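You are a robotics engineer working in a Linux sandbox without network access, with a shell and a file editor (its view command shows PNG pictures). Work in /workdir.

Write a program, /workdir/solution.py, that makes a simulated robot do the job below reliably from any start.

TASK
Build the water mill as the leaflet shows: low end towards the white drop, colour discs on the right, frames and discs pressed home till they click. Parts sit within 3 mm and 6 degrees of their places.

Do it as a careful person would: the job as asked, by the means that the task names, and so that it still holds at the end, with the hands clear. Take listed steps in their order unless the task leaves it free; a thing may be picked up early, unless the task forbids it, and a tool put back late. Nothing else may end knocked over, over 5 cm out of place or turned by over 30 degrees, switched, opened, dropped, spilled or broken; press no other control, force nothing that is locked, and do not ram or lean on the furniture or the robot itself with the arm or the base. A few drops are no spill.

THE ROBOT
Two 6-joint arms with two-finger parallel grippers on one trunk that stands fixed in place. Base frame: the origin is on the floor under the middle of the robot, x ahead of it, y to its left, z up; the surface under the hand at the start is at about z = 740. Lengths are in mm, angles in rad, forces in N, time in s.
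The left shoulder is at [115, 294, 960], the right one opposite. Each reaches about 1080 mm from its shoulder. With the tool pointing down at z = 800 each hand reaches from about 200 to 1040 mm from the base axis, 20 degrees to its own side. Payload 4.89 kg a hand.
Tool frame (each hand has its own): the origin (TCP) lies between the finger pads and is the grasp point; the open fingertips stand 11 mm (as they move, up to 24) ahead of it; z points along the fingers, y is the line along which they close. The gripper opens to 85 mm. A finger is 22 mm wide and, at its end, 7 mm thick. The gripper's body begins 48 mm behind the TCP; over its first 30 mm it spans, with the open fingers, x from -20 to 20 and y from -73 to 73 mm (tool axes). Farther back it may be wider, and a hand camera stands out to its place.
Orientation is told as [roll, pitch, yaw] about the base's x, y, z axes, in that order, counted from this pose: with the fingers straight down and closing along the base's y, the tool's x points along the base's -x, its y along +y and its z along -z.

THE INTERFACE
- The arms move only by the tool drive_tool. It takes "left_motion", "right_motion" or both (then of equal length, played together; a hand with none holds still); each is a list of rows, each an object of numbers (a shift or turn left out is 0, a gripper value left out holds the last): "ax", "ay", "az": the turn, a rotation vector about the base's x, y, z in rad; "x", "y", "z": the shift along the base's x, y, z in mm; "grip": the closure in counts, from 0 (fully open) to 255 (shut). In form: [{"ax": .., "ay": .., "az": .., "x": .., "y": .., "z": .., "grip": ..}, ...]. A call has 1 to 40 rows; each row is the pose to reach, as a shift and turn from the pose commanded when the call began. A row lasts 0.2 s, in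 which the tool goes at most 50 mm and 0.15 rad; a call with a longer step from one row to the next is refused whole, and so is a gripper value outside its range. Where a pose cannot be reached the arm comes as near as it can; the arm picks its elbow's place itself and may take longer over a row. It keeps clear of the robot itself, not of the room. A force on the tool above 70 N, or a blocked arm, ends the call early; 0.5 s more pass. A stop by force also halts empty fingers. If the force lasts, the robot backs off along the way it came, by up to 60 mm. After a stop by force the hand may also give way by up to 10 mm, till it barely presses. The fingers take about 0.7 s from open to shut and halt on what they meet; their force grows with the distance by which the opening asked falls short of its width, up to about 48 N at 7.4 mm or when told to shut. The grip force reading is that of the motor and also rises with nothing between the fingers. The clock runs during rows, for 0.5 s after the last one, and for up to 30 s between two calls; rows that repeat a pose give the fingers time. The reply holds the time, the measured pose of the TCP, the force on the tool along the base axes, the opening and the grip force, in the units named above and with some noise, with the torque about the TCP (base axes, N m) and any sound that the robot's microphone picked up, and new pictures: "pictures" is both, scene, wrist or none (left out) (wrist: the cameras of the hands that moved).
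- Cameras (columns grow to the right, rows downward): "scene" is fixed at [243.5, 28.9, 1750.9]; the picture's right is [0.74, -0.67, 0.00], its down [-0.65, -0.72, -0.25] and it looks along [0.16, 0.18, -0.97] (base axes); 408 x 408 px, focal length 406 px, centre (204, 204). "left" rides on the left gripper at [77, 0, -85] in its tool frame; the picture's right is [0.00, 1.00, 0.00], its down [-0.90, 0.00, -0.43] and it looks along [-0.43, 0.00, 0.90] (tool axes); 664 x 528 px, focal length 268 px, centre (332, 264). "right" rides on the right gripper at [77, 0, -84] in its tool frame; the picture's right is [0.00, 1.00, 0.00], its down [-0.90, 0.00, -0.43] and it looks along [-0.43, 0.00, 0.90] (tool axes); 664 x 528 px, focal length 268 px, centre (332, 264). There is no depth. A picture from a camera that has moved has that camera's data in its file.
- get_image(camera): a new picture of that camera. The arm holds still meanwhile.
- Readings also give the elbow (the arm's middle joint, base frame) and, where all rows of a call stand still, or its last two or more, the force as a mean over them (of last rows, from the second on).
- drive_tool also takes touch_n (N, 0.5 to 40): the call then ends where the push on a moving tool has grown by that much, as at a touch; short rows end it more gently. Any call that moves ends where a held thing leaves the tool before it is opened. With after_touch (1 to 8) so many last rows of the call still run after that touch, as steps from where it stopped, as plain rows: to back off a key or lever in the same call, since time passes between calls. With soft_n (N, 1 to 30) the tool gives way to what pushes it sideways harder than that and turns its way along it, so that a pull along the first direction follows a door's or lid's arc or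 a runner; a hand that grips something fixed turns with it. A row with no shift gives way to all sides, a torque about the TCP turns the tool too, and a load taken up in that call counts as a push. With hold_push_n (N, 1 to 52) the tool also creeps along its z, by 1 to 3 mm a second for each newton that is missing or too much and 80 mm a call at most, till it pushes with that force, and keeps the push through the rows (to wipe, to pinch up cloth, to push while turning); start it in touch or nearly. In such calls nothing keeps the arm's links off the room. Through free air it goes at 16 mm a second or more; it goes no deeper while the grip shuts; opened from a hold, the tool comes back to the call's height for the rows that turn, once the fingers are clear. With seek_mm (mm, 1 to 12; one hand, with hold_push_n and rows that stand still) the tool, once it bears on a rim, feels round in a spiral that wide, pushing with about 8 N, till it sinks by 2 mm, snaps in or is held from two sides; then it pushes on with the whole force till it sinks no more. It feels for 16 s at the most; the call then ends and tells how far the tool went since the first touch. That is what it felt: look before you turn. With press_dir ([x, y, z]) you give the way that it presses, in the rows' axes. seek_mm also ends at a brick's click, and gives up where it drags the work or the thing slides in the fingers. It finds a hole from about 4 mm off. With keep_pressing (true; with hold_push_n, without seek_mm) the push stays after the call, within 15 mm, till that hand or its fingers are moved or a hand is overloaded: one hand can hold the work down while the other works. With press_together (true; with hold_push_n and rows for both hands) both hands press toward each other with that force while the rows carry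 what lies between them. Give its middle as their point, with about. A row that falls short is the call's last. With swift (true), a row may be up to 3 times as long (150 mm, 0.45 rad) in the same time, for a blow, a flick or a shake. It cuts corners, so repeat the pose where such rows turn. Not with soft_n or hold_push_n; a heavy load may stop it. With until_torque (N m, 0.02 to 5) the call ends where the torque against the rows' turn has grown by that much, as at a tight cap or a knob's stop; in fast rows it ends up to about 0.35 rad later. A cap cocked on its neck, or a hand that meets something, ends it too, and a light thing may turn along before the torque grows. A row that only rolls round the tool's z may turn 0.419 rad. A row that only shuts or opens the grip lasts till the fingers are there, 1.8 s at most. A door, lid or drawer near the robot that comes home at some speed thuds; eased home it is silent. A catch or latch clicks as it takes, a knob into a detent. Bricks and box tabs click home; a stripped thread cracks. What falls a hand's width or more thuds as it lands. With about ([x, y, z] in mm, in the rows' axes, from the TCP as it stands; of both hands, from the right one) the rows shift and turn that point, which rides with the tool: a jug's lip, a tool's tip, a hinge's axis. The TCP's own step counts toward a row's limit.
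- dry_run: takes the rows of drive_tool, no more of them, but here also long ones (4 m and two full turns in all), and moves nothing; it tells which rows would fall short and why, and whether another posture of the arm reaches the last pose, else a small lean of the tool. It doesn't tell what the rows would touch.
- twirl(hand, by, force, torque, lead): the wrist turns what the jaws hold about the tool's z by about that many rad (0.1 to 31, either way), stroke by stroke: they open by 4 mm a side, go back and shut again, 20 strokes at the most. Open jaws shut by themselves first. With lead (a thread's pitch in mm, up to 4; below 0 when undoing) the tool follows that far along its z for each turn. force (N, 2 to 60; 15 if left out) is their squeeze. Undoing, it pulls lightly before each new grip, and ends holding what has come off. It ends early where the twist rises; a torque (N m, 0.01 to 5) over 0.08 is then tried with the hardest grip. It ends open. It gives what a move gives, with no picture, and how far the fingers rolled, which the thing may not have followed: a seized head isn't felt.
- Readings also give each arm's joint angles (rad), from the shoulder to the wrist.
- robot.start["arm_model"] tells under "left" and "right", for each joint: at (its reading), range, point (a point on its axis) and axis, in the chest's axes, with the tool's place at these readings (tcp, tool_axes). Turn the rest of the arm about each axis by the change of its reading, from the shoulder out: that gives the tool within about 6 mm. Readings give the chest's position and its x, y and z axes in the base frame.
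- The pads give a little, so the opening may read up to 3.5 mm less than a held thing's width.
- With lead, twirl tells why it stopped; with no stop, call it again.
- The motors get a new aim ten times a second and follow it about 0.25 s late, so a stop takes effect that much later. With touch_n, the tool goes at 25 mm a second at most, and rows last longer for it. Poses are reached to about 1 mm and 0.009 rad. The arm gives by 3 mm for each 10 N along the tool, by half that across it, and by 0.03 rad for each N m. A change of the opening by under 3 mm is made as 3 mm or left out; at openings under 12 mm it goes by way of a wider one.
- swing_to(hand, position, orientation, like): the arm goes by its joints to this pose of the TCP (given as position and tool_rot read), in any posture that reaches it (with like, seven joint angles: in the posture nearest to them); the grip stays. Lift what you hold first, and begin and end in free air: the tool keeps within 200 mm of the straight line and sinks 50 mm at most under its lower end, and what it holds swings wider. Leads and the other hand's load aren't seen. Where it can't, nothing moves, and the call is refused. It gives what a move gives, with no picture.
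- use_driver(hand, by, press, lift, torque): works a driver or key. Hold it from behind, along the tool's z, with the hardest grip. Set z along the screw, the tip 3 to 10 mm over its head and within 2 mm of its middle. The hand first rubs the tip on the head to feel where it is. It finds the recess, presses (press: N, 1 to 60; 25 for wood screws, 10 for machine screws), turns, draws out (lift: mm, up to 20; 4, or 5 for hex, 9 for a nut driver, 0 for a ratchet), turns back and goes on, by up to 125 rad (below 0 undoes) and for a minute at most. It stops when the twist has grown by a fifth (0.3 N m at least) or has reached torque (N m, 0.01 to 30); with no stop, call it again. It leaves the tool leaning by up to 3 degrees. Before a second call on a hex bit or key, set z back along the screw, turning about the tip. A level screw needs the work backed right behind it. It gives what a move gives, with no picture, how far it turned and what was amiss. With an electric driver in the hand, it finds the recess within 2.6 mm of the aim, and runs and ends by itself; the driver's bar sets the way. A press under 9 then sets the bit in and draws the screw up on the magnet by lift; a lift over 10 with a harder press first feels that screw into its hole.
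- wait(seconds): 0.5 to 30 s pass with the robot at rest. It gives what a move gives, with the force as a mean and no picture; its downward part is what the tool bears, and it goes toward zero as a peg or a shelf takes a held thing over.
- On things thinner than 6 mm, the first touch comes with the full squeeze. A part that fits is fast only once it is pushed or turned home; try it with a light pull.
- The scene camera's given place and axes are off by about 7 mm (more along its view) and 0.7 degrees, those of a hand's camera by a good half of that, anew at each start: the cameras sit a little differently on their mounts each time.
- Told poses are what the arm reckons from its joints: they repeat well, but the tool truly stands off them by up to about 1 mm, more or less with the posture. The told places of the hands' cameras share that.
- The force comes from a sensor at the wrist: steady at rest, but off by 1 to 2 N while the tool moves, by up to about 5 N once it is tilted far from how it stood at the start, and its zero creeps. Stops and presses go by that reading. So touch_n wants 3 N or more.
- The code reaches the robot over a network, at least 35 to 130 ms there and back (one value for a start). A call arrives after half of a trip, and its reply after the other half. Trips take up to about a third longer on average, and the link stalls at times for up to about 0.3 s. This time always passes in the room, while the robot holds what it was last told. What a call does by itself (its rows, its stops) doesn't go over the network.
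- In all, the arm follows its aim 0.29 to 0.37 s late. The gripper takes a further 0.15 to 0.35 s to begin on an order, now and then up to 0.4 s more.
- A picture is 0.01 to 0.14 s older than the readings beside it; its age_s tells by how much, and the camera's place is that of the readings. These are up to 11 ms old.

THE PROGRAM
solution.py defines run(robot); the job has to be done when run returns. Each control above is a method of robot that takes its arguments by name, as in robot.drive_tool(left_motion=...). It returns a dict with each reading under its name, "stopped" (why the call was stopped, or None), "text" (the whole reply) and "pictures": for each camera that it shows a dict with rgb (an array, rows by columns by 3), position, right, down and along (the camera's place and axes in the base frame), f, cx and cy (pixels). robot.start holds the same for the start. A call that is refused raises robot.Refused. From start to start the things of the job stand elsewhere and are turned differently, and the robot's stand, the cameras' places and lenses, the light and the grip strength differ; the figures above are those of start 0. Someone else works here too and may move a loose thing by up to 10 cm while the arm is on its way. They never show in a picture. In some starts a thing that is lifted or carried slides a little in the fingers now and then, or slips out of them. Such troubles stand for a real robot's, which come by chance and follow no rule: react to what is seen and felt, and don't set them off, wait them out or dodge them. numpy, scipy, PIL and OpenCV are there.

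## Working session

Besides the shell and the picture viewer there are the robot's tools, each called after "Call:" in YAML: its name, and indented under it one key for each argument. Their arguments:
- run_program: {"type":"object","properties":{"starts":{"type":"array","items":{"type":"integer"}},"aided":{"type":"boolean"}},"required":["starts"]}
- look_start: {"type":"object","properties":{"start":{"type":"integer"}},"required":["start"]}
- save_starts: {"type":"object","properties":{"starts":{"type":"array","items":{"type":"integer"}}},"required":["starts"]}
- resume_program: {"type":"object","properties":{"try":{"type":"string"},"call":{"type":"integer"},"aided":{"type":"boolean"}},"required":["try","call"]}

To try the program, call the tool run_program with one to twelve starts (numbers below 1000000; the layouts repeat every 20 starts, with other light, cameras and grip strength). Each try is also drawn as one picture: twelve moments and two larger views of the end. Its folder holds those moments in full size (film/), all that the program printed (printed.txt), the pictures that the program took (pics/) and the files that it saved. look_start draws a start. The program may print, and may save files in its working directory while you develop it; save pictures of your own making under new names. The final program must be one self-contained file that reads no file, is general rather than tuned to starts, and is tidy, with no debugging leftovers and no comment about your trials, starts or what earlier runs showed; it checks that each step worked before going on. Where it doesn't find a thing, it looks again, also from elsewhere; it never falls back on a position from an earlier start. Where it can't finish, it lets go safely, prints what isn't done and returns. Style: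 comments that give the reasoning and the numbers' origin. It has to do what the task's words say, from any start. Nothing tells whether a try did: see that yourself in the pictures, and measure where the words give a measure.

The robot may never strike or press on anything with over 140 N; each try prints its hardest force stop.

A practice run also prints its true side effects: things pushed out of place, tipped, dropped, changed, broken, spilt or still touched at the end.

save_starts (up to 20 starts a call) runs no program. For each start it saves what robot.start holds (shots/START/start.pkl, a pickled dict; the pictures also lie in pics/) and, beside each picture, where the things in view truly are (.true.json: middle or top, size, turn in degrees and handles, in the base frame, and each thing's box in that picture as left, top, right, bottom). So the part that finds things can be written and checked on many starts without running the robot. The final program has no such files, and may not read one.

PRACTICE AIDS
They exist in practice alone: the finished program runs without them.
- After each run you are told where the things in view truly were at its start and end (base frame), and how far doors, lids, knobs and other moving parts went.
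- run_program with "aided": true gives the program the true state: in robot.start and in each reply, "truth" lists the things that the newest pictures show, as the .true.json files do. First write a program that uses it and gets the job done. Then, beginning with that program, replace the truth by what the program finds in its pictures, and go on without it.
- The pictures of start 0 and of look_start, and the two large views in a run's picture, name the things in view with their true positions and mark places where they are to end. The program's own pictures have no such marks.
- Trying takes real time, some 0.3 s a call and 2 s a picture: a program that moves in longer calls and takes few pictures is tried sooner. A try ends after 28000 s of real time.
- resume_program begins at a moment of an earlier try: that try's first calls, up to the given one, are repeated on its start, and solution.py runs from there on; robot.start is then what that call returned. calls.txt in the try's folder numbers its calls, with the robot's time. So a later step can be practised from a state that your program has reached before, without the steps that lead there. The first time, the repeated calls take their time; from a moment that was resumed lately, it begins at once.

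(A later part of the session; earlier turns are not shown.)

```bash
cd /workdir && cat src/10_geometry.py src/30_vision.py
```

```text
"""Builds the toy water mill in the order of its leaflet.

Every part is found by fitting a model of its edges to the pictures of a hand
camera. A held part and the place where it goes are fitted in the same picture,
so that the errors of the camera's mount and of the arm cancel. Lengths are in
mm, angles in rad unless a name or a call says degrees, and poses are 4 x 4
matrices in the base frame.
"""
import functools
import itertools

import cv2
import numpy as np
from numpy.linalg import inv, norm
from scipy.spatial import ConvexHull, cKDTree
from scipy.spatial.transform import Rotation

UP = np.array([0.0, 0.0, 1.0])
TABLE = 740.0           # height of the table, from the robot's description
TRAY_FLOOR = TABLE + 5  # the trays' floors are 5 mm thick


class Trouble(Exception):
    """A step did not work; the message says what was seen or felt."""


# ------------------------------------------------------------------ geometry

def unit(v):
    v = np.asarray(v, float)
    return v / np.maximum(norm(v, axis=-1, keepdims=True), 1e-12)


def pose(place=(0, 0, 0), axes=None):
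    T = np.eye(4)
    T[:3, 3] = place
    if axes is not None:
        T[:3, :3] = axes
    return T


def turn(vector):
    return Rotation.from_rotvec(vector).as_matrix()


def turn_of(axes):
    return Rotation.from_matrix(axes).as_rotvec()


def shift(x=0.0, y=0.0, z=0.0):
    return pose((x, y, z))


def spun(axis, degrees):
    """The pose that turns about the axis "x", "y" or "z"."""
    return pose(axes=Rotation.from_euler(axis, degrees, degrees=True).as_matrix())


def step(x):
    """The pose made of a shift x[:3] and a rotation vector x[3:]."""
    return pose(x[:3], turn(x[3:]))


def apply(T, points):
    return np.asarray(points, float) @ T[:3, :3].T + T[:3, 3]


def gap(A, B):
    """Distance and angle between two poses."""
    return norm(A[:3, 3] - B[:3, 3]), norm(turn_of(A[:3, :3] @ B[:3, :3].T))


def heading(T):
    """Direction of a pose's x axis on the table, in degrees."""
    return np.degrees(np.arctan2(T[1, 0], T[0, 0]))


def levelled(T):
    """The upright pose with the same place and heading."""
    return shift(*T[:3, 3]) @ spun("z", heading(T))


def box(x0, x1, y0, y1, z0, z1):
    return np.array(list(itertools.product((x0, x1), (y0, y1), (z0, z1))), float)


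def prism(outline, axis, low, high):
    outline = np.asarray(outline, float)
    return np.vstack([np.insert(outline, axis, end, axis=1) for end in (low, high)])


def circle(radius, sides, centre=(0, 0)):
    """A polygon whose sides stray equally to both sides of the circle."""
    t = np.arange(sides) * 2 * np.pi / sides
    return np.c_[np.cos(t), np.sin(t)] * radius * (1 + (np.pi / sides) ** 2 / 4) + centre


def rounded(half_x, half_y, radius):
    """A rectangle with round corners."""
    corners = [(1, 1), (-1, 1), (-1, -1), (1, -1)]
    return np.array([(sx * (half_x - radius) + radius * np.cos(t),
                      sy * (half_y - radius) + radius * np.sin(t))
                     for k, (sx, sy) in enumerate(corners)
                     for t in (k + np.linspace(0, 1, 5)) * np.pi / 2])


def spread(points, count):
    """Some of the points, as far from each other as may be."""
    chosen, distances = [], norm(points - points.mean(0), axis=1)
    for _ in range(count):
        chosen.append(points[distances.argmax()])
        distances = np.minimum(distances, norm(points - chosen[-1], axis=1))
    return np.array(chosen)


def faces(corners):
    """Planes (outward normal, offset) of the convex hull of some points."""
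    return np.unique(ConvexHull(corners).equations.round(5), axis=0)


# -------------------------------------------------------------------- vision

def colour_cast(pictures):
    """A camera's cast, from the near-grey pixels (walls and table, a warm grey)."""
    pixels = np.vstack([p["rgb"].reshape(-1, 3) for p in pictures]).astype(np.float32)
    high, low = pixels.max(1), pixels.min(1)
    grey = pixels[(high > 70) & (high < 245) & (low > 0.68 * high)]
    if len(grey) < 500:
        return np.ones(3)
    return np.median(grey / grey.mean(1, keepdims=True), axis=0) / [1.07, 1.01, 0.92]


def grown(mask, pixels):
    size = 2 * int(pixels) + 1
    return cv2.dilate(mask, cv2.getStructuringElement(cv2.MORPH_ELLIPSE, (size, size)))


def closed(mask, pixels):
    return -grown(-grown(mask, pixels), pixels)


class View:
    """A picture, the pose T of its camera and a mask for each colour."""

    def __init__(self, picture, cast, mount=np.eye(4)):
        axes = np.array([picture["right"], picture["down"], picture["along"]]).T
        self.told = pose(picture["position"], Rotation.from_matrix(axes).as_matrix())
        self.mount, self.T = mount, self.told @ mount
        self.focal = picture["f"]
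        self.centre = np.array([picture["cx"], picture["cy"]]) - 0.5
        self.image = picture["rgb"].astype(np.float32)
        self.size = np.array(self.image.shape[1::-1])
        self.hiders, self.pads = [], None
        smooth = (cv2.GaussianBlur(self.image, (0, 0), 0.6) / cast).astype(np.float32)
        hue, sat, val = cv2.split(cv2.cvtColor(smooth, cv2.COLOR_RGB2HSV))
        hue, light = (hue + 30) % 360 - 30, np.percentile(val, 75)
        # The limits lie in the gaps between the parts' hues and saturations.
        masks = {"red": (hue < 13) & (sat > 0.42),
                 "orange": (hue > 9) & (hue < 29) & (sat > 0.5 + 0.03 * np.maximum(hue - 22, 0)),
                 "yellow": (hue > 37) & (hue < 62) & (sat > 0.42),
                 "green": (hue > 68) & (hue < 200) & (sat > 0.2),       # teal where it mirrors the basin
                 "blue": (hue > 205) & (hue < 255) & (sat > 0.22),
                 "dark": (val < 0.48 * light) & (sat < 0.33),
                 "white": (val > 0.42 * light) & (sat < 0.29),     # also in shade; so is the table
                 "bright": (val > 0.8 * light) & (sat < 0.145)}    # white that faces up; the table is not
        masks["wood"] = (hue > 21) & (hue <= 37) & (sat > 0.31) & (val > 50) & ~masks["orange"]
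        masks["pie"] = masks["blue"] | masks["yellow"]
        masks["hiding"] = np.any([masks[c] for c in ("dark", "red", "orange", "yellow", "green")], axis=0)
        masks["hole"] = val < 0.7 * cv2.morphologyEx(val, cv2.MORPH_CLOSE, np.ones((15, 15), np.uint8))
        self.masks = {name: mask.astype(np.float32) for name, mask in masks.items()}

    def project(self, points):
        seen = apply(inv(self.T), points)
        return self.centre + self.focal * seen[..., :2] / np.maximum(seen[..., 2:], 1e-3)

    def rays(self, pixels):
        flat = (pixels - self.centre) / self.focal
        return np.insert(flat, 2, 1.0, axis=-1) @ self.T[:3, :3].T

    def slopes(self, points, normals):
        """How the pixels of some points move along their normals as the points move (base axes)."""
        seen = apply(inv(self.T), points)
        depth = np.maximum(seen[..., 2:], 20)
        away = -(normals * seen[..., :2]).sum(-1, keepdims=True) / depth
        return self.focal / depth * np.concatenate([normals, away], axis=-1) @ self.T[:3, :3].T

    def shows(self, pixels, margin=0):
        return ((pixels > margin) & (pixels < self.size - 1 - margin)).all(-1)

    def read(self, image, points, beyond):
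        """An image's values at some points; `beyond` for those out of view."""
        pixels = self.project(points)
        index = np.clip(pixels + 0.5, 0, self.size - 1).astype(int)
        return np.where(self.shows(pixels), image[index[..., 1], index[..., 0]], beyond)

    def share(self, colour, points):
        return self.read(self.masks[colour], points, 0.0).mean()

    def covered(self, pixels, colour):
        """Which pixels show the gripper, or a part of another colour, in front of whatever is there."""
        u, v = np.clip(pixels + 0.5, 0, self.size - 1).astype(int).T
        return self.masks["hiding"][v, u] > self.masks[colour][v, u]

    def scale_at(self, point):
        """Pixels for each mm at a point."""
        return self.focal / max(apply(inv(self.T), point)[2], 50.0)

    def evidence(self, shape, point, slack=0.0):
        """An image that is 1 within `slack` mm of where a shape near the point may show, else -1.

        Other parts may hide it, so they count for little; the grippers hide whatever is there.
        """
        masks, scale = self.masks, self.scale_at(point)
        own = masks[shape.colour]
        if shape is DISC:
            # Only the discs have blue and yellow side by side.
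            own = grown(own, 2 * scale + 1) * grown(masks["blue"], 22 * scale) * grown(masks["yellow"], 22 * scale)
        elif shape is STRAINER:
            # The strainer is nearly as pale as the table, but has small dark holes.
            grey = self.image.mean(2)
            filled = closed(grey, 5 * scale)
            spots = ((grey < 0.8 * filled) & (filled > 70)).astype(np.uint8)
            _, labels, stats, _ = cv2.connectedComponentsWithStats(spots)
            small = (stats[:, 2:4].max(1) < 9 * scale + 2) & (stats[:, 4] > 3 * scale ** 2)
            holes = small[labels].astype(np.float32)
            own = np.maximum(own, grown(holes, 1.5 * scale)) * grown(holes, 16 * scale)
        hidden = 0.8 * masks["hiding"] + 0.5 * grown(-grown(-masks["dark"], 4), 4)
        return np.where(grown(own, slack * scale) > 0, 1.0, hidden - 1).astype(np.float32)

    def outline(self, things, tints):
        """A mask of where the pieces of some colours of some things are in the picture."""
        mask = np.zeros(self.image.shape[:2], np.float32)
        for thing in things:
            for corners, tint in zip(thing.shape.pieces, thing.shape.tints):
                if tint in tints and apply(inv(self.T) @ thing.T, corners)[:, 2].min() > 20:
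                    pixels = self.project(apply(thing.T, corners)).round().astype(np.int32)
                    cv2.fillConvexPoly(mask, cv2.convexHull(pixels), 1)
        return mask

    def stray(self, shape, known, point):
        """A mask of a shape's colour where none of the known things accounts for it."""
        scale, mask = self.scale_at(point), np.zeros(self.image.shape[:2], np.float32)
        for tint in shape.patch_tints:
            colour = {"white": "bright", "pie": "yellow"}.get(tint, tint)
            alike = ("yellow", "pie") if colour == "yellow" else (tint, "pie") if tint == "white" else (tint,)
            mask = np.maximum(mask, self.masks[colour] - grown(self.outline(known, alike), 3 * scale + 1))
        mask = grown(-grown(-mask, 1), 1)
        # A disc's blue sectors and a strainer's holes are filled in.
        return closed(mask, 8 * scale) if "white" in shape.patch_tints else mask


def visible_edges(view, thing, others):
    """The edge points of a thing that a view shows.

    Returns the points (in the thing's axes), their outward normals in the
    picture, their colours, which of them are silhouettes, and which of those
    stand against another colour.
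    """
    shape, T = thing.shape, thing.T
    eye = apply(inv(T), view.T[:3, 3])
    sight = unit(eye - shape.points)
    a, b = (shape.n1 * sight).sum(1), (shape.n2 * sight).sum(1)
    silhouette = a * b < 0
    crease = (a > 0.12) & (b > 0.12) & ((shape.n1 * shape.n2).sum(1) < 0.82)
    i = np.flatnonzero((silhouette | crease) & (np.abs((shape.tangents * sight).sum(1)) < 0.97))
    outward, bisector = unit(np.cross(shape.tangents[i], sight[i])), unit(shape.n1[i] + shape.n2[i])
    outward *= np.sign((outward * bisector).sum(1, keepdims=True))
    points = shape.points[i] + shape.rounding[i] * np.where(silhouette[i, None], outward, bisector)
    pixels = view.project(apply(T, points))
    along = unit(view.project(apply(T, points + 0.1 * shape.tangents[i])) - pixels)
    normals = np.c_[-along[:, 1], along[:, 0]]
    normals *= np.sign((normals * (view.project(apply(T, points + 0.1 * outward)) - pixels)).sum(1, keepdims=True))
    depth = apply(inv(view.T) @ T, points)[:, 2]
    seen = view.shows(pixels, 4) & (depth > 20)
    seen &= (shape.colours[i] != "hole") | (depth < view.focal)     # further off they blur
    seen &= shape.depth(eye, points - eye, 0.08)[0] > 1 - 1 / norm(points - eye, axis=1)
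    points, pixels, normals, depth = points[seen], pixels[seen], normals[seen], depth[seen]
    colours, silhouette = shape.colours[i][seen], silhouette[i][seen]
    seen, border = np.ones(len(points), bool), silhouette.copy()
    for other, side in itertools.product([thing, *others], (-2.5, 2.5)):
        rays = view.rays(pixels + side * normals) @ other.T[:3, :3]
        behind, tint = other.shape.depth(apply(inv(other.T), view.T[:3, 3]), rays)
        if other is not thing:
            seen &= behind > depth - 1
        if side > 0:
            border &= tint != colours
    return points[seen], normals[seen], colours[seen], silhouette[seen], border[seen]


def find_edges(view, pixels, normals, colours, border, reach):
    """How far along each normal the picture has its edge, and how surely (0 to 1).

    An edge counts only with the thing's colour on its inner side, and one to
    another colour counts more than one of mere shading.
    """
    offsets = np.arange(-reach - 3, reach + 3.1, 0.5)
    line = pixels[:, None] + offsets[None, :, None] * normals[:, None]

    def sample(image, where, how=cv2.INTER_LINEAR):
        return cv2.remap(image, where.astype(np.float32), None, how, borderMode=cv2.BORDER_REPLICATE)

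    sideways = np.c_[-normals[:, 1], normals[:, 0]][:, None]
    profile = sum(sample(view.image, line + k * sideways, cv2.INTER_CUBIC) for k in (-1, 0, 1)) / 3
    own = np.zeros(line.shape[:2])
    for colour in set(colours):
        own[colours == colour] = sample(view.masks[colour], line[colours == colour])
    # An edge to something dark is one of the gripper; but a disc's rim, round its face, is as dark in shade.
    dark = sample(view.masks["dark"], line) * ~np.isin(colours, ("dark", "hole", "pie"))[:, None]
    # Each step is taken over 1.5 px, its two sides are read 2.25 px from its middle.
    steps = norm(profile[:, 6:-3] - profile[:, 3:-6], axis=2) / (profile.mean((1, 2))[:, None] + 25)
    where = offsets[:-9] + 2.25
    inner, outer = np.maximum(own[:, :-9], own[:, 2:-7]), own[:, 9:]
    trust = inner * (1 - np.maximum(dark[:, :-9], dark[:, 9:]))
    merit = np.minimum(steps, 0.5 + 0.2 * steps) * trust * np.exp(-(where / reach) ** 2)
    merit *= 1 + np.where(border[:, None], 1 - outer, 0.5 * (outer - 1))
    rows, last = np.arange(len(pixels)), len(where) - 2
    k = np.clip(merit.argmax(1), 1, last)
    for _ in range(3):
        k = np.clip(k + (steps[rows, k + 1] > steps[rows, k]) - 1 * (steps[rows, k - 1] > steps[rows, k]), 1, last)
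    before, peak, after = (steps[rows, k + d] for d in (-1, 0, 1))
    between = np.clip(0.5 * (before - after) / np.minimum(before - 2 * peak + after, -1e-6), -1, 1)
    sure = np.clip((peak - 0.07) / 0.25, 0, 1) * trust[rows, k] * (peak >= np.maximum(before, after))
    if reach > 4:   # far off, only a change of colour can be told from its neighbours
        sure *= border * (1 - outer[rows, k])
    return where[k] + 0.5 * between, sure


class Body:
    """Things that move as one, by how much they may (sigma, in the anchor's axes).

    After a fit, `count` is the number of their silhouette's points in view, and
    `support` the share of these that the pictures bear out.
    """

    def __init__(self, things, anchor, sigma):
        self.things, self.anchor, self.sigma = things, anchor.copy(), np.array(sigma, float)
        self.held_at = [inv(anchor) @ thing.T for thing in things]
        self.x, self.support, self.count = np.zeros(6), 0.0, 0

    def move(self, x):
        self.x = x
        for thing, T in zip(self.things, self.held_at):
            thing.T = self.anchor @ step(x) @ T


RESTING = (15, 15, 0.5, 0.003, 0.003, 0.2)   # free to slide on what it stands on
IN_HAND = (6, 1, 6, 0.02, 0.15, 0.02)        # free to slide and turn between the pads
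LYING = (8, 8, 8, 0.15, 0.15, 0.15)          # anyhow
VIEW_SLACK = np.array([0.4, 0.4, 0.4, 0.001, 0.001, 0.001])     # the arm's error, pose to pose
MOUNT_SLACK = np.array([5, 5, 5, 0.008, 0.008, 0.008])          # the camera on its mount


def resting(things, height):
    """Things that stand level, the first at a known height, and may have slid."""
    level = levelled(things[0].T)
    level[2, 3] = height
    change = level @ inv(things[0].T)
    for thing in things:
        thing.T = change @ thing.T
    return Body(things, level, RESTING)


def floating(thing, sigma):
    """A thing that may be off in any way about its middle, but for turns that do not show."""
    sigma = np.array(sigma, float)
    if thing.shape.axis is not None:
        sigma[3 + thing.shape.axis] = 1e-4
    return Body([thing], pose(thing.middle, thing.T[:3, :3]), sigma)


def fit(views, bodies, others=(), reaches=(6, 4, 3, 2, 2), calibrate=False):
    """Moves the bodies until their edges lie on those of the pictures.

    Gauss-Newton, with the search for edges narrowing to the given reaches in
    pixels. With `calibrate` the camera's mount is fitted too, and returned.
    """
    things = [thing for body in bodies for thing in body.things]
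    scene = things + [other for other in others if other not in things]
    slack = [body.sigma for body in bodies] + [VIEW_SLACK] * len(views)
    sigma = np.concatenate(slack + [MOUNT_SLACK if calibrate else np.full(6, 1e-6)])
    x = np.concatenate([body.x for body in bodies] + [np.zeros(6 * len(views) + 6)])
    sightings = [(v, b, thing) for v in range(len(views)) for b, body in enumerate(bodies) for thing in body.things]
    if calibrate:   # the hand's own pads stand at a known place, close to the camera
        sightings += [(v, None, view.pads) for v, view in enumerate(views)]
    edges = {}
    for round_, reach in enumerate(reaches):
        normal, gradient = np.diag(sigma ** -2.0), -x / sigma ** 2
        tally = np.zeros((len(bodies), 2))
        for v, b, thing in sightings:
            view = views[v]
            if round_ % 2 == 0:
                hiders = [] if b is None else [t for t in scene if t is not thing] + view.hiders
                edges[v, thing] = visible_edges(view, thing, hiders)
            points, normals, colours, silhouette, border = edges[v, thing]
            if len(points) < 5:
                continue
            world = apply(thing.T, points)
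            seen = apply(inv(view.T), world)
            wide = reach * (2 if b is None and reach > 4 else 1)
            pixels = view.project(world)
            miss, sure = find_edges(view, pixels, normals, colours, border, wide)
            slope = view.slopes(world, normals) @ view.T[:3, :3]
            jacobian = np.zeros((len(points), len(x)))
            jacobian[:, 6 * (len(bodies) + v):][:, :6] = jacobian[:, -6:] = -np.c_[slope, np.cross(seen, slope)]
            if b is not None:
                body = bodies[b]
                slope = slope @ view.T[:3, :3].T @ body.anchor[:3, :3]
                lever = apply(inv(body.anchor), world) - body.x[:3]
                jacobian[:, 6 * b:6 * b + 6] = np.c_[slope, np.cross(lever, slope)]
                counted = silhouette & ((colours == "hole") | ~view.covered(pixels - 2 * normals, thing.shape.colour))
                tally[b] += ((sure > 0.2) & (np.abs(miss) < 1.2))[counted].sum(), counted.sum()
            weight = sure / (1 + (miss / (0.3 * wide)) ** 2)
            normal += jacobian.T @ (jacobian * weight[:, None])
            gradient += jacobian.T @ (weight * miss)
        x = x + np.linalg.solve(normal, gradient)
        parts = x.reshape(-1, 6)
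        for body, part, (good, total) in zip(bodies, parts, tally):
            body.move(part)
            body.support, body.count = good / max(total, 1), int(total)
        for view, part in zip(views, parts[len(bodies):]):
            view.T = view.told @ view.mount @ step(parts[-1]) @ step(part)
    return views[0].mount @ step(parts[-1])


def best_poses(view, shape, poses, count, apart, least=0.0):
    """Those of many poses in which most of the shape falls on its colour."""
    middle = poses[:, :3, 3].mean(0)
    blur = max(0.1 * apart * view.scale_at(middle), 0.7)
    image = cv2.GaussianBlur(view.evidence(shape, middle, 0.2 * apart), (0, 0), blur)

    def placed(points):
        return points @ poses[:, :3, :3].transpose(0, 2, 1) + poses[:, None, :3, 3]

    def rate(points):
        # Among poses that lie within the colour, the one that fills most of it wins.
        pixels = view.project(points)
        u, v = (pixels - pixels.mean(1, keepdims=True)).transpose(2, 0, 1)
        area = np.sqrt(np.abs((u * u).mean(1) * (v * v).mean(1) - (u * v).mean(1) ** 2))
        within = view.read(image, points, -0.2).mean(1)
        return np.where(within > least, within * np.sqrt(area), -1)

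    # Every fifth point is enough to sort out the hopeless poses, which are nearly all.
    poses = poses[np.argsort(-rate(placed(shape.inside[::5])))[:3000]]
    points = placed(shape.inside)
    scores = rate(points)
    chosen = []
    while len(chosen) < count and scores.max() > 0:
        k = scores.argmax()
        chosen.append(poses[k])
        scores[norm(points - points[k], axis=2).mean(1) < apart] = -1
    return chosen


def poses_around(T, radius, headings, spacing):
    """A grid of poses, shifted along the table and turned about the vertical."""
    line = np.arange(-int(radius / spacing), radius / spacing + 0.01) * spacing
    offsets = np.array([(x, y, 0) for x in line for y in line if np.hypot(x, y) <= radius + 0.1])
    poses = np.repeat([pose(T[:3, 3], spun("z", h)[:3, :3] @ T[:3, :3]) for h in headings], len(offsets), axis=0)
    poses[:, :3, 3] += np.tile(offsets, (len(headings), 1))
    return poses


def search(view, shape, poses, others=(), count=4, apart=14.0, sigma=RESTING, anchor=None):
    """The things of a shape that a view shows at or near some poses, with their support, best first."""
    found = []
    for T in best_poses(view, shape, poses, count, apart):
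        thing = Thing(shape, T)
        body = Body([thing], levelled(T) if anchor is None else anchor, sigma)
        fit([view], [body], others, (10, 8, 6, 4, 3, 2))
        view.T = view.told @ view.mount
        if body.count * body.support >= 15:
            found.append((body.support, thing))
    return sorted(found, key=lambda pair: -pair[0])


def blobs(mask):
    """The connected patches of a mask as (area, middle, mask), the largest first."""
    _, labels, stats, middles = cv2.connectedComponentsWithStats(mask.astype(np.uint8))
    for k in 1 + np.argsort(-stats[1:, 4]):
        yield stats[k, 4], middles[k], labels == k


class Patch:
    """What a view shows of a part that lies anyhow near a point."""

    COMPASS = unit(circle(1, 20))

    def __init__(self, view, shape, known, near):
        self.view, scale = view, view.scale_at(near)
        stray = view.stray(shape, known, near)
        self.own = np.zeros_like(stray)
        for area, middle, mask in itertools.islice(blobs(stray), 12):
            if norm(middle - view.project(near)) < (shape.radius + 30) * scale and \
                    40 < area / scale ** 2 < 6 * shape.radius ** 2:
                self.own[mask] = 1
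        if not self.own.any():
            return
        # The part may also be behind other things, and its white sides show no better than the table.
        hidden = np.maximum(view.masks["hiding"] * (1 - self.own), view.outline(known, ("white", "pie")))
        self.allowed = np.maximum(self.own, closed(np.maximum(self.own, hidden), 2))
        if "white" in shape.patch_tints:
            self.allowed = np.maximum(self.allowed, grown(self.own, 14 * scale) * (1 - view.masks["blue"]))
        outside = cv2.distanceTransform((self.allowed == 0).astype(np.uint8), cv2.DIST_L2, 5)
        self.distance = cv2.GaussianBlur(outside, (0, 0), 1)
        self.downhill = np.dstack(np.gradient(self.distance)[::-1])
        # How far it reaches in each direction, and whether it may go on unseen there.
        pixels = np.argwhere(self.own)[:, ::-1]
        furthest = pixels[(pixels @ self.COMPASS.T).argmax(0)]
        self.middle, self.reach = pixels.mean(0), (furthest * self.COMPASS).sum(1)
        beyond = grown(-grown(-self.allowed * (1 - self.own), 2), 4)
        self.cut = (beyond[furthest[:, 1], furthest[:, 0]] > 0) | ~view.shows(furthest, 3)

    def pulls(self, points, tolerance):
        """How the patch pulls on sets of points: the points, directions in the picture, pixels, weights.

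        Points outside it are pulled in. The outermost ones are pulled to its rim, but
        less so from further inside than `tolerance`, since a second part may share the patch.
        """
        pixels = self.view.project(points)
        index = np.clip(pixels + 0.5, 0, self.view.size - 1).astype(int)
        outside = self.distance[index[..., 1], index[..., 0]] * self.view.shows(pixels)
        reaches = pixels @ self.COMPASS.T
        outermost = np.take_along_axis(points, reaches.argmax(1)[..., None], axis=1)
        excess = reaches.max(1) - self.reach
        weight = np.where(excess > 0, np.where(self.cut, 0.02, 1.0), 1 / (1 + (excess / tolerance) ** 2))
        return (np.hstack([points, outermost]),
                np.hstack([self.downhill[index[..., 1], index[..., 0]], np.tile(self.COMPASS, (len(points), 1, 1))]),
                np.hstack([outside, excess]), np.hstack([(outside > 0) / (1 + outside / tolerance), weight]))

    def likeness(self, thing):
        """The overlap of the patch and a thing's outline, as a share of both together."""
        outline = self.view.outline([thing], thing.shape.patch_tints)
        excess = (outline * (1 - 0.8 * self.allowed - 0.2 * self.own)).sum()
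        overlap = (outline * self.own).sum() / (self.own.sum() + excess + 1)
        if thing.shape is DISC:     # only its colours tell its face from its back
            face = thing.T[:3, 2] @ (self.view.T[:3, 3] - thing.middle) > 0
            pie = self.view.share("pie", apply(thing.T, np.insert(circle(12, 16), 2, DISC_THICK * face, axis=1)))
            overlap *= 1 - 0.6 * abs(pie - face)
        return overlap


def crossing(patches, near):
    """The point where the lines of sight through the middles of some patches meet."""
    normal, target = 1e-3 * np.eye(3), 1e-3 * near
    for patch in patches:
        ray = unit(patch.view.rays(patch.middle))
        across = np.eye(3) - np.outer(ray, ray)
        normal, target = normal + across, target + across @ patch.view.T[:3, 3]
    return np.linalg.solve(normal, target)


def tumble(patches, shape, near, starts=600):
    """Different poses in which a shape matches its patches, the best first.

    The shape starts turned in many ways, and the patches pull on it (Gauss-Newton).
    """
    axes = Rotation.random(starts, random_state=0).as_matrix()
    middles = np.tile(crossing(patches, near), (starts, 1))
    for tolerance in np.geomspace(40, 2, 30):
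        points = (shape.patch_points - shape.middle) @ axes.transpose(0, 2, 1) + middles[:, None]
        normal, gradient, cost = 0.1 * np.diag([1, 1, 1] + [shape.radius ** 2 / 4] * 3), 0, 0
        for patch in patches:
            pulled, directions, miss, weight = patch.pulls(points, tolerance)
            slope = patch.view.slopes(pulled, directions)
            jacobian = np.concatenate([slope, np.cross(pulled - middles[:, None], slope)], axis=2)
            weighted = (jacobian * weight[..., None]).transpose(0, 2, 1)
            normal, gradient = normal + weighted @ jacobian, gradient + weighted @ miss[..., None]
            cost = cost + np.log1p(weight * miss ** 2).sum(1)
        change = -np.linalg.solve(normal, gradient)[..., 0]
        middles, axes = middles + change[:, :3], turn(change[:, 3:]) @ axes
    distinct, outlines = [], []
    for k in np.argsort(cost):
        T = pose(middles[k] - axes[k] @ shape.middle, axes[k])
        points = apply(T, shape.skin)
        if points[:, 2].min() > TABLE - 10 and len(distinct) < 12 and \
                all(cKDTree(points).query(other)[0].max() > 0.12 * shape.radius for other in outlines):
            distinct.append(T)
            outlines.append(points)
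    return distinct
```

```bash
cd /workdir && cat src/40_arms.py; cat dev/hooks.py; cat dev/build.py; cat dev/x3.py; cat dev/ed.py
```

```text
# ---------------------------------------------------------------------- arms

DOWN = pose(axes=np.diag([-1.0, 1.0, -1.0]))    # the tool at roll = pitch = yaw = 0
# The hand camera in the tool's axes, from the robot's description.
CAMERA = pose((77, 0, -85), np.array([[0, 1, 0], [-0.9018, 0, -0.4321], [-0.4321, 0, 0.9018]]).T)
FULL_OPENING = 85.0
ROLL_RANGE = 2.98       # of the last joint, which stops at 3.05


def tip_ahead(opening):
    """How far the fingertips stand ahead of the TCP: they swing on 55.5 mm links."""
    return -31 + np.sqrt(55.5 ** 2 - (opening / 2 - 6.5) ** 2)


def give(T, force):
    """How far beyond what it rests on the tool has to aim, to press with a force.

    The arm gives more along the tool than across it; the mm for each newton are
    measured ones, with the pads and the wrist's turn.
    """
    return 0.26 * force + 0.2 * (force @ T[:3, 2]) * T[:3, 2]


def leaning(lean, towards, spin=0.0):
    """A tool that points down, leaning by some degrees towards a heading.

    With no spin its camera is on the lower side and it closes level.
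    """
    return spun("z", towards) @ spun("y", -lean) @ spun("z", spin) @ DOWN


def posture(side, T):
    """Joint angles and balls (x, y, z, radius) of an arm for a tool pose, or None.

    The link lengths are those of robot.start["arm_model"]; the elbow is up.
    `side` is -1 for the left arm and 1 for the right.
    """
    base, z = np.array([60, -420 * side, 960.0]), T[:3, 2]
    wrist = T[:3, 3] - 241.8 * z
    x, y = (wrist - base)[:2]
    if np.hypot(x, y) < 200:
        return None
    yaw = np.arctan2(y, x) - side * np.arcsin(134 / np.hypot(x, y))
    ahead = np.array([np.cos(yaw), np.sin(yaw), 0])
    left = np.array([-ahead[1], ahead[0], 0])
    inward, link = side * left, unit(np.cross(z, left))
    bend = wrist - 100 * link
    forearm_end = bend - 127 * inward
    x, y = (forearm_end - base) @ ahead, forearm_end[2] - base[2]
    cosine = (x * x + y * y - 425 ** 2 - 392 ** 2) / (2 * 425 * 392)
    # Stay off the stretched and the folded elbow, and off the straight wrist.
    if not -0.86 < cosine < 0.93 or abs(z @ left) > 0.93:
        return None
    q3 = np.arccos(cosine)
    q2 = np.arctan2(x, y) - np.arctan2(392 * np.sin(q3), 425 + 392 * cosine)
    q4 = np.pi / 2 + q2 + q3 - np.arctan2(link @ ahead, link[2])
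    angles = np.array([side * yaw, q2, q3, (q4 + 1.3) % (2 * np.pi) - 1.3, np.arccos(z @ inward),
                       side * np.arctan2(link @ T[:3, 1], -link @ T[:3, 0])])
    elbow = base + 425 * (np.sin(q2) * ahead + np.cos(q2) * UP)
    # The links before the wrist's middle feel nothing of what they meet, so they have 5 mm to spare.
    links = [(base + 138 * inward, elbow + 138 * inward, 62, 7),
             (elbow + 27 * inward, elbow + 147 * inward, 65, 3),
             (elbow + 7 * inward, forearm_end, 48, 9),
             (forearm_end - 20 * inward, bend, 49, 4),
             (bend, wrist + 10 * link, 44, 3),
             (wrist - 20 * z, wrist + 150 * z, 42, 5)]
    balls = [np.insert(np.linspace(a, b, count), 3, radius, axis=1) for a, b, radius, count in links]
    return angles, np.vstack(balls)


def gripper_balls(T, opening):
    """Balls that cover the gripper and its camera."""
    half, tip = opening / 2, tip_ahead(opening)
    balls = [(0, 0, -70, 30), (77, 0, -85, 20), (50, 0, -100, 18)]
    for s in (-1, 1):
        balls += [(x, s * (half + 3.5), tip - back, 4) for x in (-7.5, 7.5) for back in (4, 14)]
        balls += [(x, s * (half + 7), tip - 27, 8) for x in (-5, 5)]
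        balls += [(0, s * (half + 13), tip - 43, 15), (0, s * (half / 2 + 33), -42, 17),
                  (0, s * (half / 6 + 47), -62, 20)]
    balls = np.array(balls)
    return np.c_[apply(T, balls[:, :3]), balls[:, 3]]


def skin_balls(shape, T):
    return np.insert(apply(T, shape.skin), 3, 1, axis=1)


class Hand:
    """What is known of one hand: measured pose T, commanded pose `aim`, its load."""

    def __init__(self, name, reply):
        self.name, self.side = name, -1 if name == "left" else 1
        self.cast, self.mount = colour_cast([reply["pictures"][name]]), np.eye(4)
        self.load, self.hold, self.width, self.parting = None, None, None, None
        self.read(reply)
        self.aim, self.samples, self.last_in_reach = self.T, 1, self.T

    def read(self, reply):
        axes = Rotation.from_euler("xyz", reply[self.name + "_tool_rot"]).as_matrix()
        self.T = pose(reply[self.name + "_position"], axes) @ DOWN
        self.force = np.array(reply[self.name + "_ft_force"])
        self.opening = reply[self.name + "_opening"]

    def track(self, sent):
        """Keeps `aim` up to date; `sent` is None if the robot changed it by itself.

        Rows count from the commanded pose, which is not told. The measured pose
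        scatters round it by up to 1 mm, so free readings are averaged in.
        """
        if self.balls(self.aim) is not None:
            self.last_in_reach = self.aim
        if sent is None:
            self.aim, self.samples = self.T, 1
            return
        self.aim = sent
        distance, angle = gap(self.T, sent)
        if distance < 2 and angle < 0.015 and norm(self.force) < 6:
            self.samples = min(self.samples + 1, 8)
            self.aim = blend(sent, self.T, 1 / self.samples)

    def carry(self, thing):
        """Notes how a thing sits in the fingers; None when it has been let go."""
        self.load, self.hold = thing, thing and inv(self.T) @ thing.T

    def fingers(self):
        tip, half = tip_ahead(self.opening), self.opening / 2
        pads = [(box(-12, 12, s * (half - 1), s * (half + 12), tip - 60, tip + 1), "dark", None) for s in (-1, 1)]
        return Thing(Shape("fingers", pads), self.T)

    def pads(self):
        """The dark inner faces of the fingers; only their far and end edges show sharply."""
        tip, pieces = tip_ahead(self.opening), []
        outline = [(-11, tip - 32), (-11, tip - 2.5), (-8.5, tip), (8, tip), (8, tip - 32)]
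        for side in (-1, 1):
            y = side * self.opening / 2
            pieces += [(prism(outline, 1, y, y + 0.1 * side), "dark", 0),
                       (box(7, 9, y - 0.5, y + 0.5, tip - 33, tip + 1), "dark", None),
                       (box(-12, 9, y - 0.5, y + 0.5, tip - 33, tip - 31), "dark", None)]
        return Thing(Shape("pads", pieces, "dark", spacing=1.0), self.T)

    def can_follow(self, poses):
        """Whether no joint jumps along a path, as it would past the end of its range."""
        arms = [posture(self.side, T) for T in poses]
        return None not in arms and np.abs(np.diff([angles for angles, _ in arms], axis=0)).max() < 0.7

    def balls(self, T, opening=None, laden=True):
        """The balls of arm, gripper and load at a pose; None if it is out of reach."""
        arm = posture(self.side, T)
        if arm is None or abs(arm[0][5]) > ROLL_RANGE:
            return None
        balls = [arm[1], gripper_balls(T, self.opening if opening is None else opening)]
        if laden and self.load:
            balls.append(skin_balls(self.load.shape, T @ self.hold))
        return np.vstack(balls)


def blend(A, B, share):
    """The pose a share of the way from A to B."""
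    axes = turn(share * turn_of(B[:3, :3] @ A[:3, :3].T)) @ A[:3, :3]
    return pose(A[:3, 3] + share * (B[:3, 3] - A[:3, 3]), axes)


def line(A, B, pace=40.0, swing=0.13):
    """Rows straight from A to B, of at most `pace` mm and `swing` rad each."""
    distance, angle = gap(A, B)
    count = max(1, int(np.ceil(max(distance / pace, angle / swing))))
    return [blend(A, B, (k + 1) / count) for k in range(count)]


def sweep(A, B, extra_turns, pace):
    """Rows from A to B that tip the tool's z the short way and roll it either way."""
    across = np.cross(A[:3, 2], B[:3, 2])
    tilt = unit(across) * np.arctan2(norm(across), A[:3, 2] @ B[:3, 2])
    roll = turn_of((turn(tilt) @ A[:3, :3]).T @ B[:3, :3])[2]
    roll -= extra_turns * 2 * np.pi * np.sign(roll)
    count = max(1, int(np.ceil(max(gap(A, B)[0] / pace, np.hypot(norm(tilt), roll) / 0.14))))
    return [pose(A[:3, 3] + t * (B[:3, 3] - A[:3, 3]), turn(t * tilt) @ A[:3, :3] @ turn([0, 0, t * roll]))
            for t in np.arange(1, count + 1) / count]


def room_between(a, b):
    """The least distance between two sets of balls."""
    return (norm(a[:, None, :3] - b[:, :3], axis=2) - a[:, 3:] - b[:, 3]).min()


class Obstacles:
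    """Convex blocks and balls, to measure an arm's distance from."""

    def __init__(self, blocks, balls=None):
        self.blocks, self.planes, self.balls = blocks, np.vstack(blocks), balls
        self.starts = np.cumsum([0] + [len(block) for block in blocks[:-1]])

    def distance(self, balls):
        """The least distance of some balls; -inf for None, a pose out of reach."""
        if balls is None:
            return -np.inf
        heights = balls[:, :3] @ self.planes[:, :3].T + self.planes[:, 3]
        least = (np.maximum.reduceat(heights, self.starts, axis=1) - balls[:, 3:]).min()
        return least if self.balls is None else min(least, room_between(balls, self.balls))

    def let_pass(self, stations, margin, ends=(np.inf, np.inf)):
        """Whether balls that move through some stations keep a margin all the way.

        At the two ends they need only keep `ends`, and a quarter more for each mm
        further on. No step is so long that they could jump a thin wall.
        """
        if any(balls is None for balls in stations):
            return False
        lengths = [norm(b - a, axis=1).max() + 1e-3 for a, b in zip(stations, stations[1:])]
        marks, gone = np.r_[0, np.cumsum(lengths)], 0.0
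        while gone < marks[-1]:
            k = np.searchsorted(marks, gone, side="right") - 1
            balls = stations[k] + (gone - marks[k]) / lengths[k] * (stations[k + 1] - stations[k])
            needed = min(margin, ends[0] + gone / 4, ends[1] + (marks[-1] - gone) / 4)
            spare = self.distance(balls) - needed
            if spare < -1:
                return False
            gone += max(spare, 4.0)
        return True


class Rig:
    """Moves the hands, keeping them clear of the room, the things and each other."""

    MARGIN = 12.0   # kept free on the way; the arms cut corners by a few mm

    def __init__(self, robot):
        self.robot = robot
        self.left, self.right = Hand("left", robot.start), Hand("right", robot.start)
        self.things, self.room, self.clicks = [], [], 0

    def other(self, hand):
        return self.right if hand is self.left else self.left

    def obstacles(self, hand, ignore=()):
        blocks = list(self.room)
        for thing in self.things:
            if thing is not hand.load and thing not in ignore:
                blocks += thing.blocks()
        other = self.other(hand)
        balls = other.balls(other.T, laden=False)
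        return Obstacles(blocks, np.array([[*other.T[:3, 3], 250.0]]) if balls is None else balls)

    def rows(self, hand, poses, grip=None):
        rows, turned = [], np.zeros(3)
        for T in poses:
            # Past half a turn, the rotation vector has to go on growing rather than flip.
            short = turn_of(T[:3, :3] @ hand.aim[:3, :3].T)
            turned = min(short, short - 2 * np.pi * unit(short), key=lambda v: norm(v - turned))
            values = np.r_[T[:3, 3] - hand.aim[:3, 3], turned]
            rows.append(dict(zip(("x", "y", "z", "ax", "ay", "az"), map(float, values))))
            if grip is not None:
                rows[-1]["grip"] = int(round(255 * (1 - np.clip(grip / FULL_OPENING, 0, 1))))
        return rows

    def drive(self, paths, grip=None, **options):
        """Plays poses for one or both hands ({hand: poses}); `grip` is an opening."""
        motions = {hand.name + "_motion": self.rows(hand, poses, grip) for hand, poses in paths.items()}
        try:
            reply = self.robot.drive_tool(**motions, **options)
        except self.robot.Refused as refusal:
            raise Trouble(f"a move was refused: {refusal}")
        for hand in (self.left, self.right):
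            hand.read(reply)
        self.clicks += any(sound in str(reply.get("heard")) for sound in ("snap", "click"))
        for hand, poses in paths.items():
            # Only a force holds a hand far off its aim.
            astray = gap(hand.T, poses[-1])[0] > 8 and norm(hand.force) < 8
            own = astray or reply["stopped"] or "out of reach" in reply["text"]
            hand.track(None if own else poses[-1])
        for hand in (hand for hand in paths if hand.load):
            load = hand.load
            load.T = hand.T @ hand.hold
            if "left the tool" in str(reply["stopped"]) or hand.opening < hand.width - 5:
                self.things.remove(load)
                hand.carry(None)
                raise Trouble(f"the {load.shape.name} has left the fingers")
        return reply

    def follow(self, hand, poses, grip=None):
        """Plays a path through free air, and makes sure that the hand arrived."""
        for first in range(0, len(poses), 20):
            part = poses[first:first + 20]
            reply = self.drive({hand: part}, grip)
            if reply["stopped"] or gap(hand.T, part[-1])[0] > 6:
                hand.track(None)
                raise Trouble(f"the {hand.name} hand fell short: {reply['stopped'] or 'out of reach'}")

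    def slide(self, hand, goal, pace=20.0):
        """Goes straight to a pose close by, on a way that the caller knows to be free."""
        self.follow(hand, line(hand.aim, goal, pace) + [goal])

    def feel(self, hand, goal, force, pace=5.0):
        """Goes straight towards a pose until it touches with a force; tells if it did."""
        poses = line(hand.aim, goal, max(pace, gap(hand.aim, goal)[0] / 38))
        return bool(self.drive({hand: poses}, touch_n=force)["stopped"])

    def grip(self, hand, opening):
        self.drive({hand: [hand.aim] * 2}, opening)

    def reachable(self, hand, poses):
        """Asks the robot, which also knows where it would meet itself."""
        some = poses[::-1][::len(poses) // 30 + 1][::-1]
        try:
            text = self.robot.dry_run(**{hand.name + "_motion": self.rows(hand, some)})["text"]
        except self.robot.Refused:
            return False
        return "short" not in text

    def routes(self, hand, goal, opening=None):
        """Clear paths to a pose that go up, across and down; the lower and straighter ones first."""
        start, obstacles = hand.aim, self.obstacles(hand)
        pace = 35.0 if hand.load else 48.0

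        def room(T):
            return obstacles.distance(hand.balls(T, opening))

        def passes(poses, *limits):
            return obstacles.let_pass([hand.balls(T, opening) for T in poses], *limits)

        if room(goal) < 0:
            return
        # Straight down, the hand may pass as close to things as it ends; straight up, it goes as it came.
        close = min(room(start), 0), min(room(goal), 3)
        top, levels = max(start[2, 3], goal[2, 3]), [(start, goal)]
        rises = [(top + more - start[2, 3], top + more - goal[2, 3])
                 for more in (0, 15, 30, 45, 60, 80, 100, 125, 150, 180, 230)]
        # Far out the arm cannot get as high as close by, so the way across may have to slope.
        for first, last in rises + [(50, 0), (0, 50), (50, 50), (110, 0), (0, 110)]:
            A, B = shift(z=first) @ start, shift(z=last) @ goal
            if passes([start] + line(start, A), close[0]) and passes([B] + line(B, goal), close[1]):
                levels.append((A, B))
        # Without a straight way, go by a place nearer to the robot.
        middle = (start[:2, 3] + goal[:2, 3]) / 2
        for via, (A, B), extra_turns in itertools.product(
                (None, middle - [90, 0], (480, -120 * hand.side), (380, -250 * hand.side)), levels, (0, 1)):
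            across = sweep(A, B, extra_turns, pace)
            if via is not None:
                across = detour(A, across, np.r_[via, max(A[2, 3], B[2, 3])], pace)
            # The arm lags by a row or two, so it waits at the corners.
            up = line(start, A, pace) + [A, A] if A[2, 3] > start[2, 3] + 1 else []
            down = [B, B] + line(B, goal, pace) if B[2, 3] > goal[2, 3] + 1 else []
            path = up + across + down + [goal]
            if passes([A] + across, self.MARGIN, (room(A), room(B))) and hand.can_follow([start] + path):
                yield path

    def travel(self, hand, goal, opening=None):
        """Goes to a pose by a clear path, if need be with another opening; tells whether there was one."""
        if hand.balls(hand.aim) is None:    # a short move has taken it to the edge of its reach
            self.slide(hand, hand.last_in_reach)
        for path in itertools.islice(self.routes(hand, goal, opening), 4):
            if self.reachable(hand, path):
                if opening is not None and opening < hand.opening - 3:      # the path has no room for more
                    self.grip(hand, opening)
                self.follow(hand, path, opening)
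                return True
        return False

    def work_free(self, hand):
        """Takes a hemmed-in hand up and aside, each step to where it and its load have the most room."""
        obstacles, path = self.obstacles(hand), [hand.aim]
        steps = [shift(*10 * unit((x, y, 1))) for x, y in itertools.product((0, -1, 1, -3, 3), repeat=2)]
        while obstacles.distance(hand.balls(path[-1])) < self.MARGIN and len(path) < 16:
            path.append(max((S @ path[-1] for S in steps),
                            key=lambda T: obstacles.distance(hand.balls(T)) + 0.3 * T[2, 3]))
        if len(path) > 1:
            self.follow(hand, path[1:] + path[-1:])

    def look(self, hand):
        picture = self.robot.get_image(camera=hand.name)["pictures"][hand.name]
        view = View(picture, hand.cast, hand.mount)
        view.hiders, view.pads = [self.left.fingers(), self.right.fingers()], hand.pads()
        return view

    def look_at(self, hand, point, sights):
        """A view of a point from the first sight (heading, elevation, distance) in reach."""
        obstacles = self.obstacles(hand)
        for (towards, elevation, distance), roll in itertools.product(sights, (0, 35, -35)):
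            # The point goes 12 degrees off the picture's middle, away from the fingers.
            sight = spun("z", towards) @ spun("y", 90 + elevation) @ spun("z", roll + 90)
            camera = shift(*point) @ sight @ shift(z=-distance) @ spun("x", -12)
            T = camera @ inv(CAMERA)
            if obstacles.distance(hand.balls(T, FULL_OPENING)) > self.MARGIN and self.travel(hand, T):
                if hand.opening < FULL_OPENING - 5:     # open fingers hide least
                    self.grip(hand, FULL_OPENING)
                return self.look(hand)
        return None


def detour(start, poses, via, pace):
    """The turns of a path, played along two straight legs through a place."""
    corners = np.array([start[:3, 3], via, poses[-1][:3, 3]])
    lengths = np.r_[0, np.cumsum(norm(np.diff(corners, axis=0), axis=1))]
    poses, count = [start] + poses, max(len(poses), int(np.ceil(lengths[-1] / pace)))
    path = []
    for t in np.arange(1, count + 1) / count:
        k = min(int(t * (len(poses) - 1)), len(poses) - 2)
        axes = blend(poses[k], poses[k + 1], t * (len(poses) - 1) - k)[:3, :3]
        path.append(pose([np.interp(t * lengths[-1], lengths, c) for c in corners.T], axes))
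    return path



# ======== development hooks
import pickle, base64, time, zlib
from PIL import Image
import builtins
def print(*a,**k):
    with open('log.txt','a') as f: builtins.print(*a,**k,file=f)
    if a and isinstance(a[0],str) and a[0].startswith(('Setback','Not ','The mill','INJECT')): builtins.print(f'#{SPY.n}',*a)
SHAPES={k:s for k,s in list(globals().items()) if isinstance(s,Shape)}
def show(T): return f"{T[:3,3].round(1)} {Rotation.from_matrix(T[:3,:3]).as_euler('xyz',True).round(2)}"
class Spy:
    def __init__(s,robot,n=0): s.r=robot; s.start=robot.start; s.Refused=robot.Refused; s.n=n; s.pic=0; s.last=None
    def __getattr__(s,name):
        f=getattr(s.r,name)
        def call(**kw):
            r=f(**kw); s.n+=1
            if name=='dry_run':
                if VERBOSE>1 or 'short' in r['text']: print(f'#{s.n} dry',r['text'][:300])
            elif name=='get_image': print(f'#{s.n} look',kw['camera']); s.last=r
            else:
                s.last=r
                for h in('left','right'):
                    if h+'_motion' in kw or name=='wait' and h=='left':
                        o={k:v for k,v in kw.items() if 'motion' not in k}; m=kw.get(h+'_motion',[{}])
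                        print(f"#{s.n} t{r['t']} {h[0]} {len(m)}r{'' if 'grip' not in m[0] else ' g%d'%m[0]['grip']} {o or ''} p{r[h+'_position']} F{r[h+'_ft_force']} M{r[h+'_wrist_torque']} o{r[h+'_opening']}",(r['stopped'] or '')[:110],{k:v for k,v in r.items() if 'sound' in k or 'hear' in k} or '')
                if VERBOSE>2: print(r['text'])
            return r
        return call
def overlay(view,things,others=(),sc=2):
    im=cv2.resize((255*(view.image/255.)**0.8).astype('uint8'),None,fx=sc,fy=sc,interpolation=cv2.INTER_CUBIC)
    for t in things:
        P,n,c,_,s=visible_edges(view,t,[o for o in dict.fromkeys([*things,*others]) if o is not t]+view.hiders); uv=view.project(apply(t.T,P))
        for p,sl in zip(uv,s):
            q=np.round((p+0.5)*sc-0.5).astype(int); im[q[1]:q[1]+2,q[0]:q[0]+2]=(255,0,255) if sl else (0,255,255)
    return Image.fromarray(im[::-1,::-1].copy())
def freeze(o,memo):
    if isinstance(o,Shape): return ('@shape',[k for k,s in SHAPES.items() if s is o][0])
    if isinstance(o,Spy): return ('@robot',)
    if type(o).__name__=='Place': return ('@place',o.name,freeze(o.thing,memo),0,o.presses)
    if type(o).__name__ in ('Thing','Hand','Job'):
        if id(o) in memo: return ('@ref',id(o))
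        memo.add(id(o)); return ('@obj',id(o),type(o).__name__,{k:freeze(v,memo) for k,v in o.__dict__.items()})
    if isinstance(o,list): return [freeze(v,memo) for v in o]
    if isinstance(o,dict): return {k:freeze(v,memo) for k,v in o.items()}
    return o
def thaw(o,memo,robot):
    if isinstance(o,tuple) and o and isinstance(o[0],str) and o[0][0]=='@':
        if o[0]=='@shape': return SHAPES.get(o[1]) or SHAPES[o[1].upper().replace('RACKED_','')]
        if o[0]=='@place':
            if 'L' not in memo: memo['L']={p.name:p for p in leaflet()}
            p=memo['L'][o[1]]; p.thing,p.presses=thaw(o[2],memo,robot),o[4]
            if o[3]: p.thing.fast=True
            return p
        if o[0]=='@robot': return robot
        if o[0]=='@ref': return memo[o[1]]
        x=memo[o[1]]=object.__new__(globals()[o[2]]); x.fast=False; x.last_in_reach=o[3].get('aim'); x.misses=[]; x.__dict__.update({k:thaw(v,memo,robot) for k,v in o[3].items()}); return x
    if isinstance(o,list): return [thaw(v,memo,robot) for v in o]
    if isinstance(o,dict): return {k:thaw(v,memo,robot) for k,v in o.items()}
    return o
def checkpoint(job,name):
    pickle.dump((job.robot.n,freeze(job,set())),open(f'cp_{name}.pkl','wb')); print(f'== checkpoint {name} after call {job.robot.n}')
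def begin(robot):
    global SPY,JOB
    np.set_printoptions(suppress=True,linewidth=200)
    if STATE:
        n,st=pickle.loads(zlib.decompress(base64.b64decode(STATE))); SPY=Spy(robot,n); JOB=thaw(st,{},SPY)
    else:
        SPY=Spy(robot); JOB=Job(SPY)
    return JOB
_fit,_search,_look=fit,search,Rig.look
QUIET=[0]
def search(view,shape,*a,**k):
    QUIET[0]+=1; r=_search(view,shape,*a,**k); QUIET[0]-=1
    print('   search',shape.name,[(round(float(s),2),t.place.round().tolist(),round(heading(t.T))) for s,t in r[:3]]); return r
def fit(views,bodies,others=(),*a,**k):
    r=_fit(views,bodies,others,*a,**k)
    if not QUIET[0]:
        for b in bodies: print(f'   fit {b.things[0].shape.name} sup {b.support:.2f} n {b.count} dx {b.x[:3].round(2)} {np.degrees(b.x[3:]).round(2)} -> {show(b.things[0].T)}')
        if k.get('calibrate'): print('   mount',show(r))
        if DRAW: overlay(views[-1],[t for b in bodies for t in b.things],others).save(f'fit_{SPY.n:03d}.jpg',quality=88)
    return r
def look(self,hand):
    v=_look(self,hand)
    if DRAW: pickle.dump((SPY.last['pictures'][hand.name],hand.name,freeze(self,set()),SPY.last.get('truth')),open(f'view_{SPY.n:03d}.pkl','wb'))
    return v
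Rig.look=look

import traceback
def guarded(f):
    def run(robot):
        try: f(robot)
        except Exception as e:
            print(''.join(traceback.format_exception(e))); builtins.print(f'after #{SPY.n}, mill {len(JOB.mill)}:',repr(e)[:200])
    return run

_build,_survey=Job.build,Job.survey
def build(self,place):
    checkpoint(self,f'{SPY.n:03d}'); print('=====',place.name,f'cpu {time.process_time():.0f}'); return _build(self,place)
def survey(self):
    if not getattr(self,'was_surveyed',False): _survey(self); self.was_surveyed=True
Job.build,Job.survey=build,survey
def whole(j):
    try: j.assemble()
    finally: j.finish()

_rec=Bench.recognise
def recognise(self,views,shape,near,former):
    QUIET[0]+=1; t=_rec(self,views,shape,near,former); QUIET[0]-=1
    print('   RECOGNISED',shape.name,len(views),'views near',near.round(),t and show(t.T))
    if t and DRAW:
        W=Image.new('RGB',(664*len(views),528))
        for k,v in enumerate(views): W.paste(overlay(v,[t],self.things,1),(664*k,0))
        W.save(f'rec_{SPY.n:03d}.jpg',quality=88)
    return t
Bench.recognise=recognise
_take=Job.take
def take(self,hand,thing,grips):
    g=_take(self,hand,thing,grips)
    print('   TAKE',thing.shape.name,show(thing.T),g and f'lean in part {np.degrees(np.arccos(-g.T[2,2])):.0f} dir {g.T[:3,2].round(2)} world {(thing.T@g.T)[:3,2].round(2)} w{g.width}')
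    return g
Job.take=take
# python3 dev/build.py [exp.py] [checkpoint.pkl] [-v N]   (no arguments: the clean program)
import sys,glob,base64,zlib,pickle
a=sys.argv[1:]; v=1
if '-v' in a: i=a.index('-v'); v=int(a[i+1]); del a[i:i+2]
s=''.join(open(f).read() for f in sorted(glob.glob('/workdir/src/[0-9]*.py'))).rstrip()+'\n'
if a:
    st=None
    if len(a)>1:
        raw=open(glob.glob(a[1])[0],'rb').read(); st=base64.b64encode(zlib.compress(raw)).decode(); print('resume after call',pickle.loads(raw)[0])
    s+=f'\nVERBOSE={v}\nDRAW={int(v>0)}\nSTATE={st!r}\n'+open('/workdir/dev/hooks.py').read()+open(a[0]).read()+'\nrun=guarded(run)\n'
compile(s,'solution.py','exec'); open('/workdir/solution.py','w').write(s)
def run(robot):
    whole(begin(robot))
def edit(p,*pairs):
    p='/workdir/'+p; s=open(p).read()
    for a,b in pairs:
        if isinstance(a,tuple): a=s[s.index(a[0]):s.index(a[1],s.index(a[0]))]
        assert s.count(a)==1,(p,a[:60],s.count(a))
        s=s.replace(a,b)
    open(p,'w').write(s)
```

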